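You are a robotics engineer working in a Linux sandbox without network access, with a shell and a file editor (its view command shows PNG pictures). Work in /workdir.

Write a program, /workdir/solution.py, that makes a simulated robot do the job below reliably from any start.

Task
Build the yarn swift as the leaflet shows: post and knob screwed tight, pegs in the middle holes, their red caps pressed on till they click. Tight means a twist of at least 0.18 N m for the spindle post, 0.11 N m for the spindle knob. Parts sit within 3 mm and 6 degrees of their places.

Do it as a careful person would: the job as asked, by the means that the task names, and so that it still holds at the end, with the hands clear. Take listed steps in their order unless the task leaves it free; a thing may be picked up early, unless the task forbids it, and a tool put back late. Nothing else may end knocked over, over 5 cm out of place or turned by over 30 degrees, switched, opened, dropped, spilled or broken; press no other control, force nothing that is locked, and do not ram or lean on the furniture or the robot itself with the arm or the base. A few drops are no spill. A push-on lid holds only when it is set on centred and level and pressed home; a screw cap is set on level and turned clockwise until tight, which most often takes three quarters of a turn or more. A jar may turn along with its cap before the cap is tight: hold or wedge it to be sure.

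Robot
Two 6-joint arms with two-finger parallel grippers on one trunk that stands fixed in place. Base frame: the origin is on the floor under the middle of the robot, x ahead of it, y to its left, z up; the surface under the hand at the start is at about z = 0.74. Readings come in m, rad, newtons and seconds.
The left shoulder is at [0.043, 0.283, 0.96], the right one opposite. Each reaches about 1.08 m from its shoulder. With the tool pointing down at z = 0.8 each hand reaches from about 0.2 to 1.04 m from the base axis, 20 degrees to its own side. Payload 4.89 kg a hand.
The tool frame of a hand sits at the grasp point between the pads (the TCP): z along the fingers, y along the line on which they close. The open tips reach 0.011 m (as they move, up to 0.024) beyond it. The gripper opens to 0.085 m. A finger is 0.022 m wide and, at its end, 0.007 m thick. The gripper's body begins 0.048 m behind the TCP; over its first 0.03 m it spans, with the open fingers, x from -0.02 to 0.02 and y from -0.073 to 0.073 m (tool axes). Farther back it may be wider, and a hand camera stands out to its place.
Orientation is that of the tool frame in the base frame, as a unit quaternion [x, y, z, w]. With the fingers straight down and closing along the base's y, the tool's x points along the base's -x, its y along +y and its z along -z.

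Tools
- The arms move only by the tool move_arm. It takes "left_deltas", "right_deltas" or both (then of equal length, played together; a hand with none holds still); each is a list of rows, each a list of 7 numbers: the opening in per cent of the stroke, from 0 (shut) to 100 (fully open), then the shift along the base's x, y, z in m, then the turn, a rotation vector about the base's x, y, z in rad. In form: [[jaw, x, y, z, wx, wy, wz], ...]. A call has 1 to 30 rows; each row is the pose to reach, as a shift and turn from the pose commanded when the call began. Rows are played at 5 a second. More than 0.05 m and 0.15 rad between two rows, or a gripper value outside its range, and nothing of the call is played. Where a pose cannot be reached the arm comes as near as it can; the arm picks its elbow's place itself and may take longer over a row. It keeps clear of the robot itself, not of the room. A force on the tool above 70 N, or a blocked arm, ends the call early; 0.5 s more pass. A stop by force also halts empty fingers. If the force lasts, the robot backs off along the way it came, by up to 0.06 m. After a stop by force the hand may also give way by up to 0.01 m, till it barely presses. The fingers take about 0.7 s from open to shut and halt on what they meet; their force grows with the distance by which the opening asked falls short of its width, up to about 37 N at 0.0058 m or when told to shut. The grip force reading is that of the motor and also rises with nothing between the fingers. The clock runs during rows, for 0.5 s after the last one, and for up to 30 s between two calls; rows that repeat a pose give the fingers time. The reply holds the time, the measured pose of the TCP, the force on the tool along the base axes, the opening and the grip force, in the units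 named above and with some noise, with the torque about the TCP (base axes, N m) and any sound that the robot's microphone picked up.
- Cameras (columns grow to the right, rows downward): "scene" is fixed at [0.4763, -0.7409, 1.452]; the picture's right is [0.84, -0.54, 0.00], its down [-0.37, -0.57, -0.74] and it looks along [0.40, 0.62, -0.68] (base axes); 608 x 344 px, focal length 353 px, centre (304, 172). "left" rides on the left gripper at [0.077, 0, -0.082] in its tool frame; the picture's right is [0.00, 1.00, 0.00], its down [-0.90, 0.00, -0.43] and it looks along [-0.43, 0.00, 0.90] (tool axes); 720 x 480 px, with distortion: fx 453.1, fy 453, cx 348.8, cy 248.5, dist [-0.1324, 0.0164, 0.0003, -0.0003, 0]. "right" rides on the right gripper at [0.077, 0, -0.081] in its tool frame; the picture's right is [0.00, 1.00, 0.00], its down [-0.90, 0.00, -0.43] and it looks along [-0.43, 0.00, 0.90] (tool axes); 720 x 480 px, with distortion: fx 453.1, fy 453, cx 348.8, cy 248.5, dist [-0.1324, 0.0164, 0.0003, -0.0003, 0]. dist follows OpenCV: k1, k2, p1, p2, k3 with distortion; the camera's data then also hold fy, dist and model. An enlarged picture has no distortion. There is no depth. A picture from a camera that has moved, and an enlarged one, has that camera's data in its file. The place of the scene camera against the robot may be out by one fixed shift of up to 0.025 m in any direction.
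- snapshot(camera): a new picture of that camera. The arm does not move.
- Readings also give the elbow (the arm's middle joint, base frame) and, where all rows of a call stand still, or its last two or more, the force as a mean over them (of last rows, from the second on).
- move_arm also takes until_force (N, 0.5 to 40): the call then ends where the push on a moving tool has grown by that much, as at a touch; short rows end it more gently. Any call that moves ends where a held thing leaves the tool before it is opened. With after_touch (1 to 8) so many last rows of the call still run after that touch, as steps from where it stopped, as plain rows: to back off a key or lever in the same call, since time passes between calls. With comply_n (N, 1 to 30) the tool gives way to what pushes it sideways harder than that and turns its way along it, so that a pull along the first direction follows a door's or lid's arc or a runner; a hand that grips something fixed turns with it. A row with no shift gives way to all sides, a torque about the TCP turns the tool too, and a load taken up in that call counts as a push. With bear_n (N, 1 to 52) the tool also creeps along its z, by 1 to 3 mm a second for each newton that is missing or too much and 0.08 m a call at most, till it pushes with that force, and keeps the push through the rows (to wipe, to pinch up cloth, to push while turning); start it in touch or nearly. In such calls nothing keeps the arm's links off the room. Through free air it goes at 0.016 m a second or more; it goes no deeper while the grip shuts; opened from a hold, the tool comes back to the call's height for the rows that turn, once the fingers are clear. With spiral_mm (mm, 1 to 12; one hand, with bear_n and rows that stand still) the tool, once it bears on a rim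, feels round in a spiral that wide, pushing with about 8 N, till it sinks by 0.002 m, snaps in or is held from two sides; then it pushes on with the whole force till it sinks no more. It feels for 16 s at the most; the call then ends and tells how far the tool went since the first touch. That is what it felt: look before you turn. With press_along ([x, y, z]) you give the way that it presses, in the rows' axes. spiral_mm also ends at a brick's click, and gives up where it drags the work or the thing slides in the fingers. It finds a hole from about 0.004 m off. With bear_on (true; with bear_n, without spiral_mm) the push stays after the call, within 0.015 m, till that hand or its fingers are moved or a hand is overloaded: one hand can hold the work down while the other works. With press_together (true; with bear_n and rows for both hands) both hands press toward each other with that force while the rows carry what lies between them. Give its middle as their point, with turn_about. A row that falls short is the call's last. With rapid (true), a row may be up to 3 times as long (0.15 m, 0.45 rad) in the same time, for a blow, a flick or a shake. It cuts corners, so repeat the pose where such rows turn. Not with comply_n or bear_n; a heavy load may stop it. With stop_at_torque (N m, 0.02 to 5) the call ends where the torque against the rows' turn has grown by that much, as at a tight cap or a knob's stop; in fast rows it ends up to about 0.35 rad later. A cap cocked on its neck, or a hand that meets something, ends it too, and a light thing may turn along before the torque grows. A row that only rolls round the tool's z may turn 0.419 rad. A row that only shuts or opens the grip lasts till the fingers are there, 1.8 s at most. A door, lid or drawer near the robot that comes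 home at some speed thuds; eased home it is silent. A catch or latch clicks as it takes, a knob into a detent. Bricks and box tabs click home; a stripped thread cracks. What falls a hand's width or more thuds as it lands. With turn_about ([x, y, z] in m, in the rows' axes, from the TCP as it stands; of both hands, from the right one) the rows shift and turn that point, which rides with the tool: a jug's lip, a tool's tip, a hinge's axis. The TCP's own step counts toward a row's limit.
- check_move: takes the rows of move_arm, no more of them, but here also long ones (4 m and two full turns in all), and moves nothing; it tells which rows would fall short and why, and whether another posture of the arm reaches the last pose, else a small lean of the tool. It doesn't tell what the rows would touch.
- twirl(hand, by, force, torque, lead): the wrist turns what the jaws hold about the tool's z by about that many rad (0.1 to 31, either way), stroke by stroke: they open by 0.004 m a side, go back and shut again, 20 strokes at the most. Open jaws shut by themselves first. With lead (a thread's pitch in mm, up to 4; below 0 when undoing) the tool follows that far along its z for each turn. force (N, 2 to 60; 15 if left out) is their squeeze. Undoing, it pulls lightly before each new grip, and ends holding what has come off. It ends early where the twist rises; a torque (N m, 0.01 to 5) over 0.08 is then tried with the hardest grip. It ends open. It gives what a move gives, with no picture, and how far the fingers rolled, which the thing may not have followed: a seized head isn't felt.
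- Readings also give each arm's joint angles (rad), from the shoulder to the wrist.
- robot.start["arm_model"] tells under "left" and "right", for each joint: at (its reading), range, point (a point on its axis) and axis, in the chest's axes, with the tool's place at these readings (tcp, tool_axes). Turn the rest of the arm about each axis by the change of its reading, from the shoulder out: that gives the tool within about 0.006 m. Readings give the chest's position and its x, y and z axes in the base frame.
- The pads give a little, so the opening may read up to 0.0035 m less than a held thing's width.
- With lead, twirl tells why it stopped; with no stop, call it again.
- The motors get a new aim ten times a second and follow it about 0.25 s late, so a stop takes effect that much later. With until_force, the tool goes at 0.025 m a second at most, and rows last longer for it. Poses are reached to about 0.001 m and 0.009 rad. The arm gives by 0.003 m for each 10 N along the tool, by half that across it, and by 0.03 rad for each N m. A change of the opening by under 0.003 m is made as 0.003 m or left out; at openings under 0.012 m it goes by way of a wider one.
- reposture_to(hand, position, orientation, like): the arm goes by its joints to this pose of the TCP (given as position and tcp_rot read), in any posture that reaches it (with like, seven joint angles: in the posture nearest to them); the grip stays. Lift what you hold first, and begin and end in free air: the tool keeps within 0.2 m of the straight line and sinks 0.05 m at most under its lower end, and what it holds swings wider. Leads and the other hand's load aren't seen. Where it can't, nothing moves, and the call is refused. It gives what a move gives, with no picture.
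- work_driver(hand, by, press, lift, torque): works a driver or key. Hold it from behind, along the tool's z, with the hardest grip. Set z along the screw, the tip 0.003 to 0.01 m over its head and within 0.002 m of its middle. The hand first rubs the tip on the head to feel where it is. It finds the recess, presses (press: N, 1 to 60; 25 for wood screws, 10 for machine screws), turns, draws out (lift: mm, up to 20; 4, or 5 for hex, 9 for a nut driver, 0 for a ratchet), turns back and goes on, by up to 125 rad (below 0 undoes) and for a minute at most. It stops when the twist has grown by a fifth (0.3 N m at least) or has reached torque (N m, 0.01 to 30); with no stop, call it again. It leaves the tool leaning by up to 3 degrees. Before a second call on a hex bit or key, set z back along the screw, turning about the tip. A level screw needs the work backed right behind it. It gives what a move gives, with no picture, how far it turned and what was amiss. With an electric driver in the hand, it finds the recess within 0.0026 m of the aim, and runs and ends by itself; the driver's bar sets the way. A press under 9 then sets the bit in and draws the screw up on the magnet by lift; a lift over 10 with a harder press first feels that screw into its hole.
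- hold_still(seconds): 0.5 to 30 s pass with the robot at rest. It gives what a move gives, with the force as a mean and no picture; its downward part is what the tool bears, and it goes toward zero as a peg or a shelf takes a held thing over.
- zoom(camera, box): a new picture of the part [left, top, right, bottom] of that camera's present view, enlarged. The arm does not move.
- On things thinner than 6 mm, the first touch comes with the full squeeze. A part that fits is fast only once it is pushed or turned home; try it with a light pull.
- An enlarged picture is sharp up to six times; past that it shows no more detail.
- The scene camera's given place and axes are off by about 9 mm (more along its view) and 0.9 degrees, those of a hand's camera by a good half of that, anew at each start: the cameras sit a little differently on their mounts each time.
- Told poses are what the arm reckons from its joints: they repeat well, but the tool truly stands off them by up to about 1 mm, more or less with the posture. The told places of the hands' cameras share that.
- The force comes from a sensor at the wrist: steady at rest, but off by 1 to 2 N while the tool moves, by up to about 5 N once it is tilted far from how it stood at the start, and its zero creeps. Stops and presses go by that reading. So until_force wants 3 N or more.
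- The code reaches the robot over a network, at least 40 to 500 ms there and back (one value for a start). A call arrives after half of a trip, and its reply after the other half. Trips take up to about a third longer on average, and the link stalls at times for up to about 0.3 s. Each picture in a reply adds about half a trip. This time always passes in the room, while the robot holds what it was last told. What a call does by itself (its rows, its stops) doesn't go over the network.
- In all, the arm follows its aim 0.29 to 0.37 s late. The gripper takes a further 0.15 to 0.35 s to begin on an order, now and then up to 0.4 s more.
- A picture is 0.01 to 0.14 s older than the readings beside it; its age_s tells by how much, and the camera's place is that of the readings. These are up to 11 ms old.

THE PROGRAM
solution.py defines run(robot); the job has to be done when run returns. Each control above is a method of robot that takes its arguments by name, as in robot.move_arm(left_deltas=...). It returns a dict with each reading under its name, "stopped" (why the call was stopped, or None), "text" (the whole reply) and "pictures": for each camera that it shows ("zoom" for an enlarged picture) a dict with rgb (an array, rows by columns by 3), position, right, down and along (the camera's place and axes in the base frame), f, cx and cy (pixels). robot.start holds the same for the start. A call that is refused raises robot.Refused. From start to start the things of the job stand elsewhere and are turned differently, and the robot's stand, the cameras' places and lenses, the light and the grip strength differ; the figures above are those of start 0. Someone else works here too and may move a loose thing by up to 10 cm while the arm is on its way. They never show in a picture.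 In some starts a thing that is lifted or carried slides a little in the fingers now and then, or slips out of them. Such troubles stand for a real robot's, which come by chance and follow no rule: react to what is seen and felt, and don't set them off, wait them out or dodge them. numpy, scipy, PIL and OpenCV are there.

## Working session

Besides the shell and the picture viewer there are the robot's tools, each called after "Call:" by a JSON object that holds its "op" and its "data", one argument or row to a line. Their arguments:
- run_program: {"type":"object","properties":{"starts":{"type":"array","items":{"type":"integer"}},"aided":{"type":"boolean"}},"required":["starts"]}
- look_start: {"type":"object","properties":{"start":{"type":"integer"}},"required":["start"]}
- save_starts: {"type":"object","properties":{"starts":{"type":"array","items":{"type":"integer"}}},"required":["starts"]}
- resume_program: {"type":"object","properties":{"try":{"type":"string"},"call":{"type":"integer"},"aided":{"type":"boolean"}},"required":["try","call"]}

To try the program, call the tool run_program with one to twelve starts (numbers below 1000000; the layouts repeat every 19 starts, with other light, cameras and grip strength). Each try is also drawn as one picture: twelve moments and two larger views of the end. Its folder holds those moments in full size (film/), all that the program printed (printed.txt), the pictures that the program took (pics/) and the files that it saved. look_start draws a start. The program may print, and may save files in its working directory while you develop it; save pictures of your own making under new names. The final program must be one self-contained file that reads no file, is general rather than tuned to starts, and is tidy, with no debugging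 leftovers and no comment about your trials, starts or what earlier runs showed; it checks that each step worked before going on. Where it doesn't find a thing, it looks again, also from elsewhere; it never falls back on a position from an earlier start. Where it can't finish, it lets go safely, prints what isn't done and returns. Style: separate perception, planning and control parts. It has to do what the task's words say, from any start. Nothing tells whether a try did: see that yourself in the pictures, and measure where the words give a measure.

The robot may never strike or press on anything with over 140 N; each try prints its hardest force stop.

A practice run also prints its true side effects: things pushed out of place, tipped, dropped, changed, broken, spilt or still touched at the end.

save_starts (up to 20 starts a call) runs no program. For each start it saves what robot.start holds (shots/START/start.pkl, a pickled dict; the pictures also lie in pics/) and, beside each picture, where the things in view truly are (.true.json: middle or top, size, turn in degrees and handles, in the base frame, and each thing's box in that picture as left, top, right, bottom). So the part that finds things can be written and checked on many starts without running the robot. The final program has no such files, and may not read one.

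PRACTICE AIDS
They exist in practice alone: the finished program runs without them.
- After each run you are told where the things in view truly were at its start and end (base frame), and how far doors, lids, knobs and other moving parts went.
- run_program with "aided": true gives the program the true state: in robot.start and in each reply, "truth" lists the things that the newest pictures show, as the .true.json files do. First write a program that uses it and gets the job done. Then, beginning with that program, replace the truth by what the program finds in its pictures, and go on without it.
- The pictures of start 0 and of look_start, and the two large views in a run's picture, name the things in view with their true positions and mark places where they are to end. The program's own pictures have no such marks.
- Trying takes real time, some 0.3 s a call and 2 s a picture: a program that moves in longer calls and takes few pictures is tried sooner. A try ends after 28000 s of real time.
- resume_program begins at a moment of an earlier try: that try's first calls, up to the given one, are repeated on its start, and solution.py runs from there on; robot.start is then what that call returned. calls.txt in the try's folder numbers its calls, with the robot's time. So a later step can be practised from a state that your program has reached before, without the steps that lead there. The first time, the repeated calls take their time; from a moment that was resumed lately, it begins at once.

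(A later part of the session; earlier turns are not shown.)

View /workdir/runs/056_start33/film.png

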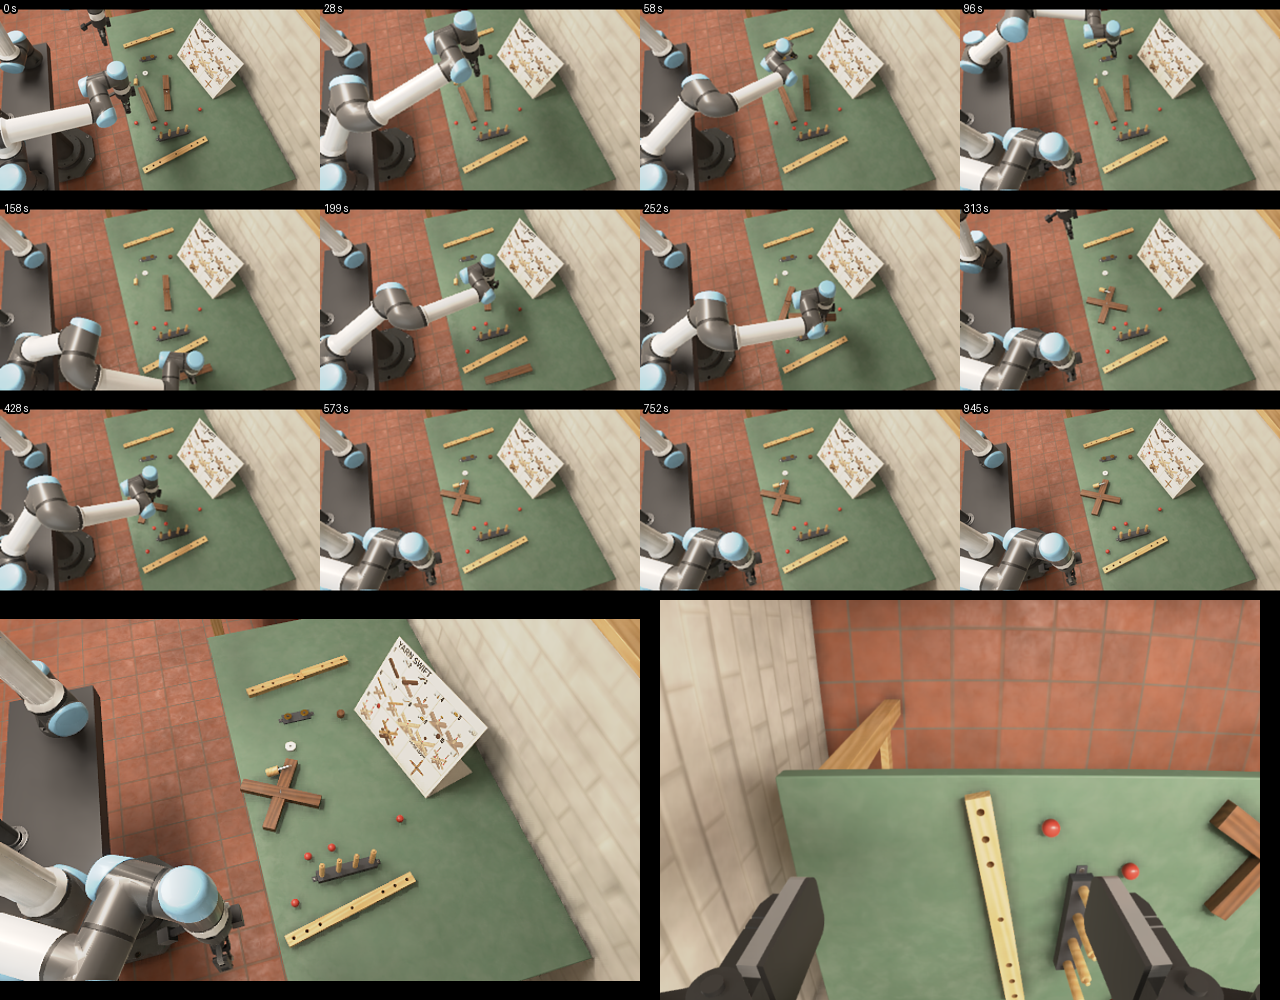

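```bash
cd /workdir && ls && cmp solution.py final_v1.py && wc -l src/*.py solution.py
```

```text
build.sh
dev
exp
final.sh
final_v1.py
pics
res.sh
resm.sh
runs
shots
solution.py
src
src_v1
src_v10
src_v2
src_v3
src_v4
src_v5
src_v6
src_v7
src_v8
src_v9
start0
tools.py
   427 src/a_model.py
   758 src/b_perception.py
   945 src/c_planning.py
   321 src/d_control.py
   454 src/e_job.py
  2873 solution.py
  5778 total
```

```bash
cd /workdir && cat src/a_model.py
```

```text
"""Build a yarn swift with two arms.

The file has five parts: the model of the parts and of the gripper, perception, planning,
control, and the job itself.  Lengths are in metres, angles in radians, forces in newtons.
A pose is a 4 x 4 matrix; a part's origin is the middle of its underside, with z up.
"""
import copy
import functools
import itertools
from dataclasses import dataclass, field, replace

import cv2
import numpy as np
from scipy.optimize import least_squares
from scipy.spatial.transform import Rotation

# ======================================================================================
# Model
# ======================================================================================

MM = 0.001
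UP = np.array([0.0, 0.0, 1.0])
TABLE_Z = 0.74


class Trouble(Exception):
    """A step did not go as planned."""


class Surprise(Trouble):
    """A closer look has shown that a step has to be planned anew."""


def turn(axis, angle):
    return Rotation.from_rotvec(np.asarray(axis, float) * angle).as_matrix()


def pose(position=(0, 0, 0), rotation=np.eye(3)):
    matrix = np.eye(4)
    matrix[:3, :3], matrix[:3, 3] = rotation, position
    return matrix


def upright(x, y, z=TABLE_Z, yaw=0.0):
    return pose((x, y, z), turn(UP, yaw))


def shifted(frame, offset):
    return pose(frame[:3, 3] + offset, frame[:3, :3])


def inverse(frame):
    return pose(-frame[:3, 3] @ frame[:3, :3], frame[:3, :3].T)


def change_between(start, end):
    """The shift and the rotation vector that take one pose to another."""
    return np.concatenate([end[:3, 3] - start[:3, 3], Rotation.from_matrix(end[:3, :3] @ start[:3, :3].T).as_rotvec()])


def changed(frame, change):
    return pose(frame[:3, 3] + change[:3], Rotation.from_rotvec(change[3:]).as_matrix() @ frame[:3, :3])


def to_world(frame, points):
    return np.asarray(points) @ frame[:3, :3].T + frame[:3, 3]


def to_local(frame, points):
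    return (np.asarray(points) - frame[:3, 3]) @ frame[:3, :3]


def yaw_of(frame):
    return np.arctan2(frame[1, 0], frame[0, 0])


def heading(angle):
    return np.array([np.cos(angle), np.sin(angle), 0.0])


def wrap(angle, period=2 * np.pi):
    return (angle + period / 2) % period - period / 2


def flat_distance(a, b):
    return float(np.linalg.norm(a[:2, 3] - b[:2, 3]))


@dataclass
class Solid:
    """A box, or a cylinder about its own z, given by its middle and its half sizes."""
    frame: np.ndarray
    half: np.ndarray
    round: bool = False

    def placed(self, frame):
        return Solid(frame @ self.frame, self.half, self.round)

    def grown(self, margin):
        return Solid(self.frame, self.half + margin, self.round)

    def extent(self):
        """Half the sizes of an upright box about it."""
        return abs(self.frame[:3, :3]) @ self.half

    def distance(self, points):
        local = np.abs(to_local(self.frame, points))
        if self.round:
            local = np.stack([np.hypot(local[..., 0], local[..., 1]), local[..., 2]], -1)
        out = local - (self.half[1:] if self.round else self.half)
        return np.linalg.norm(np.maximum(out, 0), axis=-1) + np.minimum(out.max(-1), 0)

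    def hides(self, eye, points, margin):
        """Tell for each point whether the solid, grown by margin, lies between it and the eye."""
        start = to_local(self.frame, eye)
        ray = to_local(self.frame, points) - start + 1e-12
        half = self.half + margin
        a, b = (-half - start) / ray, (half - start) / ray
        near, far = np.minimum(a, b), np.maximum(a, b)
        if self.round:
            square = (ray[..., :2] ** 2).sum(-1)
            middle = -(ray[..., :2] @ start[:2]) / square
            spread = np.sqrt(np.maximum(middle ** 2 - (start[:2] @ start[:2] - half[0] ** 2) / square, 0))
            near[..., :2], far[..., :2] = (middle - spread)[..., None], (middle + spread)[..., None]
        return np.maximum(near.max(-1), 0) < np.minimum(far.min(-1), 1)

    def spheres(self):
        """Spheres that fill the solid and points on its edges, as rows of x, y, z and radius."""
        radius = self.half.min()
        counts = np.ceil(2 * (self.half - radius) / max(radius, 8 * MM)).astype(int) + 1
        centres = np.array(list(itertools.product(*map(np.linspace, radius - self.half, self.half - radius, counts))))
        if self.round:
            centres = centres[np.hypot(*centres[:, :2].T) <= self.half[0] - radius + MM]
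            edges = np.array([heading(angle) * self.half[0] + UP * end * self.half[2]
                              for angle in np.arange(10) * np.pi / 5 for end in (-1, 1)])
        else:
            counts = np.ceil(2 * self.half / 0.014).astype(int) + 1
            edges = np.array(list(itertools.product(*map(np.linspace, -self.half, self.half, counts))))
            edges = edges[np.isclose(abs(edges), self.half).sum(1) >= 2]
        radii = np.concatenate([np.full(len(centres), radius), np.zeros(len(edges))])
        return np.column_stack([to_world(self.frame, np.vstack([centres, edges])), radii])


def box(low, high):
    low, high = np.array(low, float), np.array(high, float)
    return Solid(pose((low + high) / 2), np.abs(high - low) / 2)


def cylinder(radius, bottom, top):
    return Solid(pose((0, 0, (bottom + top) / 2)), np.array([radius, radius, (top - bottom) / 2]), True)


@dataclass
class Shape:
    """What a part fills, and the edges by which it shows in a picture."""
    solids: list
    lines: list = field(default_factory=list)       # straight edges: pairs of points
    rims: list = field(default_factory=list)        # level circles: x, z, radius
    profiles: list = field(default_factory=list)    # turned surfaces: radius and z, from below

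    def bottom(self, frame):
        """The height of the lowest point in a pose."""
        heights = [to_world(frame, line)[:, 2] for line in self.lines]
        heights += [frame[2, 3] + profile @ (-np.hypot(*frame[2, :2]), frame[2, 2]) for profile in self.profiles]
        return np.concatenate(heights).min()


def prism_lines(outline, width):
    corners = [[np.array([x, side * width / 2, z]) for x, z in outline] for side in (-1, 1)]
    lines = [(ring[i - 1], ring[i]) for ring in corners for i in range(len(ring))]
    return lines + list(zip(*corners))


def fixture_shape(length, width, height):
    """A block that is screwed to the table by a tab at either end."""
    end, side = length / 2, width / 2
    solids = [box((-end, -side, 0), (end, side, height)),
              box((-end - 0.016, -8 * MM, 0), (end + 0.016, 8 * MM, 4 * MM))]
    return Shape(solids, prism_lines([(-end, 0), (end, 0), (end, height), (-end, height)], width))


def bar_shape(size, notch_up, rims):
    length, width, height, notch = size
    end, gap, side = length / 2, notch / 2, width / 2
    back, face = (0, height) if notch_up else (height, 0)
    outline = [(-end, back), (end, back), (end, face), (gap, face), (gap, height / 2),
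               (-gap, height / 2), (-gap, face), (-end, face)]
    solids = [box((-end, -side, 0), (-gap, side, height)), box((gap, -side, 0), (end, side, height)),
              box((-end, -side, back), (end, side, height / 2))]
    return Shape(solids, prism_lines(outline, width), rims)


def turned_shape(profiles, cylinders, rims=()):
    """All arguments are in millimetres."""
    return Shape([cylinder(*np.multiply(c, MM)) for c in cylinders],
                 rims=[(0, z * MM, radius * MM) for radius, z in rims],
                 profiles=[np.array(profile) * MM for profile in profiles])


def joined(turned, other):
    return Shape(turned.solids + other.solids, other.lines, other.rims, turned.profiles)


# A bar's size is its length, its width, its height and the width of its notch.
BASE_SIZE = BASE_LENGTH, BASE_WIDTH, BASE_HEIGHT, _ = 0.260, 0.040, 0.022, 0.0412
ARM_SIZE = ARM_LENGTH, ARM_WIDTH, ARM_HEIGHT, _ = 0.400, 0.032, 0.018, 0.0328
BARS = {"lower base": BASE_SIZE, "upper base": BASE_SIZE, "lower arm": ARM_SIZE, "upper arm": ARM_SIZE}
PEG_HOLES = (0.10, 0.14, 0.18)
RACK_SIZE, RACK_PITCH = (0.180, 0.034, 0.020), 0.050
HOLDER_SIZE, HOLDER_SEAT = (0.098, 0.040, 0.006), 0.015
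CAP_HEIGHT = 0.021
TWISTS = {"post": 0.18, "knob": 0.11}       # in N m: what counts as tight

ARM_HOLES = [(side * x, z, 5 * MM) for side in (-1, 1) for x in PEG_HOLES for z in (0, ARM_HEIGHT)]
STUD = turned_shape([[(3, 11), (3, 31), (2, 32)]], [(3, 11, 32)])
SHAPES = {
    "lower base": joined(STUD, bar_shape(BASE_SIZE, True, [])),
    "upper base": bar_shape(BASE_SIZE, False, [(0, z, 3.5 * MM) for z in (BASE_HEIGHT / 2, BASE_HEIGHT)]),
    "lower arm": bar_shape(ARM_SIZE, True, ARM_HOLES + [(0, z, 4.4 * MM) for z in (0, ARM_HEIGHT / 2)]),
    "upper arm": bar_shape(ARM_SIZE, False, ARM_HOLES + [(0, z, 4.4 * MM) for z in (ARM_HEIGHT / 2, ARM_HEIGHT)]),
    "post": turned_shape([[(14, 0), (14, 39.3), (13.3, 40)], [(4, 40), (4, 75.5)], [(3, 75.5), (3, 84.2), (2.2, 85)]],
                         [(14, 0, 40), (4, 40, 75.5), (3, 75.5, 85)]),
    "washer": turned_shape([[(13.5, 0), (14, 0.5), (14, 2.5), (13.5, 3)]], [(14, 0, 3)], [(5.0, 3)]),
    "spacer": turned_shape([[(17.5, 0), (18, 0.5), (18, 9.5), (17.5, 10)]], [(18, 0, 10)], [(4.4, 10)]),
    "knob": turned_shape([[(9, 0), (9, 8)], [(14.3, 8), (15, 10), (15, 20.3), (13, 24)]], [(9, 0, 8), (15, 8, 24)]),
    "peg": turned_shape([[(3.3, -15.8), (4.7, -14.4), (4.7, 0)], [(7.5, 0.2), (7.5, 74.8)],
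                         [(3.5, 75), (3.5, 81.9), (2.4, 83)]], [(4.7, -16, 0), (7.5, 0, 75), (3.5, 75, 83)]),
    "cap": turned_shape([[(8, 0), (10.3, 2.3), (11.75, 6.4), (11.75, 11.8), (9.9, 16.5), (5.9, 19.6), (0.1, 20.5)]],
                        [(12, 0, 21)], [(3.6, 0)]),
    "rack": fixture_shape(*RACK_SIZE),
    "holder": fixture_shape(*HOLDER_SIZE),
}


@dataclass(eq=False)
class Part:
    """One thing on the table; its state is 'loose', 'held', 'built', 'fixed' or 'lost'."""
    kind: str
    frame: np.ndarray = None
    state: str = "lost"
    origin: np.ndarray = None       # where a hand last took it from

    def solids(self):
        return [solid.placed(self.frame) for solid in SHAPES[self.kind].solids]

    def ground(self):
        """The height of what it rests on."""
        return max(TABLE_Z, SHAPES[self.kind].bottom(self.frame))

    def settle(self, frame, state="loose"):
        self.frame, self.state = frame, "lost" if frame is None else state


@dataclass(eq=False)
class Seat:
    """Where a part belongs in the swift."""
    kind: str
    place: np.ndarray       # in the frame of the base, or of the arms for what turns with them
    entry: float            # how far above that place the part first meets the swift
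    turns: bool = False
    part: Part = None
    fast: bool = False      # its part is in and, where that is asked, screwed tight or clicked home
    presses: int = 0


HOLE_PLACES = [PEG_HOLES[1] * heading(i * np.pi / 2) for i in range(4)]


def leaflet_steps():
    """The steps of the leaflet in their order; a step is a list of seats for one kind of part."""
    def on_axis(kind, z, entry, yaw=0.0, turns=False):
        return [Seat(kind, upright(0, 0, z * MM, yaw), entry * MM, turns)]

    def on_arms(kind, z, entry):
        return [Seat(kind, pose(hole + UP * z * MM), entry * MM, True) for hole in HOLE_PLACES]

    return [on_axis("lower base", 0, 0), on_axis("upper base", 0, 22, np.pi / 2), on_axis("post", 22, 10),
            on_axis("washer", 62, 45), on_axis("spacer", 65, 42),
            on_axis("lower arm", 75, 32, 0, True), on_axis("upper arm", 75, 23, np.pi / 2, True),
            on_axis("washer", 93, 14), on_axis("knob", 97.5, 9.5), on_arms("peg", 93, 16), on_arms("cap", 168, 8)]


def rack_seats(rack):
    return [rack @ pose(((i - 1.5) * RACK_PITCH, 0, RACK_SIZE[2])) for i in range(4)]


def body_middle(kind):
    """The middle of a bar, or of the thickest piece of a turned part, in the part's own frame."""
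    if kind in BARS:
        return UP * BARS[kind][2] / 2
    return max(SHAPES[kind].solids, key=lambda solid: solid.half[0]).frame[:3, 3]


def long_axis(kind, frame):
    return frame[:3, 0 if kind in BARS else 2]


def resting(kind, x, y, yaw=0.0, pitch=0.0, roll=0.0):
    """The pose of a part that touches the table in some attitude, with the middle of its body over x, y."""
    rotation = Rotation.from_euler("xyz", (roll, pitch, yaw)).as_matrix()
    frame = pose((x, y, 0) - rotation @ body_middle(kind), rotation)
    return shifted(frame, UP * (TABLE_Z - SHAPES[kind].bottom(frame)))


class Scene:
    """What is known of the table and of the swift so far."""

    def __init__(self):
        self.steps = leaflet_steps()
        self.seats = [seat for step in self.steps for seat in step]
        self.parts = [Part(kind) for kind in [seat.kind for seat in self.seats] + ["rack", "holder"]]
        self.leaflet, self.table_edge, self.holder_seats = None, 0.5, []
        self.site = None                    # where the swift is to stand
        self.base = self.rotor = None       # the frames of its foot and of its arms

    def all_of(self, kind):
        return [part for part in self.parts if part.kind == kind]

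    def one(self, kind):
        return self.all_of(kind)[0]

    def in_state(self, state):
        return [part for part in self.parts if part.state == state]

    def solids(self, without=()):
        solids = [] if self.leaflet is None else [self.leaflet]
        for part in self.parts:
            if part.state not in ("lost", "held") and part not in without:
                solids += part.solids()
        return solids

    def stores(self, kind):
        """The free places for a kind of part in the peg rack or on the washer holder."""
        rack = self.one("rack").frame
        frames = {"washer": self.holder_seats, "peg": [] if rack is None else rack_seats(rack)}.get(kind, [])
        return [frame for frame in frames
                if all(flat_distance(part.frame, frame) > 0.01 for part in self.in_state("loose"))]

    def open_seats(self):
        """The unfinished seats of the first step that is not done."""
        steps = ([seat for seat in step if not seat.fast] for step in self.steps)
        return next((seats for seats in steps if seats), [])

    def built(self, turns):
        return [seat for seat in self.seats if seat.part is not None and seat.turns == turns]

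    def place_of(self, seat):
        return (self.rotor if seat.turns else self.base) @ seat.place

    def move_swift(self, base, rotor):
        self.base, self.rotor = base, rotor
        for seat in self.built(False) + self.built(True):
            seat.part.frame = self.place_of(seat)

    def shift_swift(self, offset):
        self.move_swift(shifted(self.base, offset), shifted(self.rotor, offset))

    def fill(self, seat, part):
        seat.part, seat.fast = part, seat.kind not in ("post", "knob", "cap")
        part.settle(self.place_of(seat), "built")

    def vacate(self, seat):
        seat.part.state, seat.part, seat.fast = "lost", None, False


JAW_STROKE = 0.085
CAMERA_PLACE = (0.077, 0.0, -0.082)
FINGER_HALF_WIDTH = 0.011


def finger_reach(opening):
    """How far the finger tips stand out beyond the tool point."""
    return float(np.interp(opening, [0, 0.015, 0.029, 0.047, 0.066, 0.085],
                           [0.0242, 0.0243, 0.0237, 0.0215, 0.0175, 0.011]))


def finger_solids(opening):
    """The fingers and their linkage in the tool frame."""
    tip, inner = finger_reach(opening), opening / 2
    knuckle = np.interp(opening, [0.0, 0.047, 0.085], [0.064, 0.068, 0.075])
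    solids = []
    for side in (-1, 1):
        solids += [box((-0.011, side * inner, tip - 0.038), (0.011, side * (inner + 0.008), tip)),
                   box((-0.011, side * inner, tip - 0.038), (0.011, side * (inner + 0.015), tip - 0.006)),
                   box((-0.018, side * inner, tip - 0.070), (0.018, side * (inner + 0.032), tip - 0.040)),
                   box((-0.015, side * 0.02, -0.092), (0.015, side * knuckle, -0.052))]
    return solids


HAND_BODY = [box((-0.018, -0.035, -0.10), (0.018, 0.035, -0.048)),      # palm
             cylinder(0.039, -0.18, -0.098),
             box((0.063, -0.016, -0.116), (0.099, 0.016, -0.082)),      # camera
             box((0.035, -0.008, -0.126), (0.070, 0.008, -0.104)),      # its bracket
             box((-0.057, -0.019, -0.121), (-0.030, 0.019, -0.082))]    # plug housing


@functools.lru_cache(maxsize=None)
def hand_spheres(opening):
    return np.vstack([solid.spheres() for solid in finger_solids(opening) + HAND_BODY])


@functools.lru_cache(maxsize=None)
def part_spheres(kind):
    return np.vstack([solid.spheres() for solid in SHAPES[kind].solids])


def moved_spheres(spheres, frame):
    return np.column_stack([to_world(frame, spheres[:, :3]), spheres[:, 3]])


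def placed_spheres(kind, frame):
    return moved_spheres(part_spheres(kind), frame)


def solids_near(solids, low, high, margin):
    """Those solids that may come within a margin of the box between two corners."""
    for solid in solids:
        extent = solid.extent() + margin
        if ((solid.frame[:3, 3] + extent > low) & (solid.frame[:3, 3] - extent < high)).all():
            yield solid


def clearance(spheres, solids, enough=0.03):
    """The least gap between spheres and solids, counted up to 'enough'."""
    low, high = (spheres[:, :3] - spheres[:, 3:]).min(0), (spheres[:, :3] + spheres[:, 3:]).max(0)
    return min([enough] + [(solid.distance(spheres[:, :3]) - spheres[:, 3]).min()
                           for solid in solids_near(solids, low, high, enough)])
```

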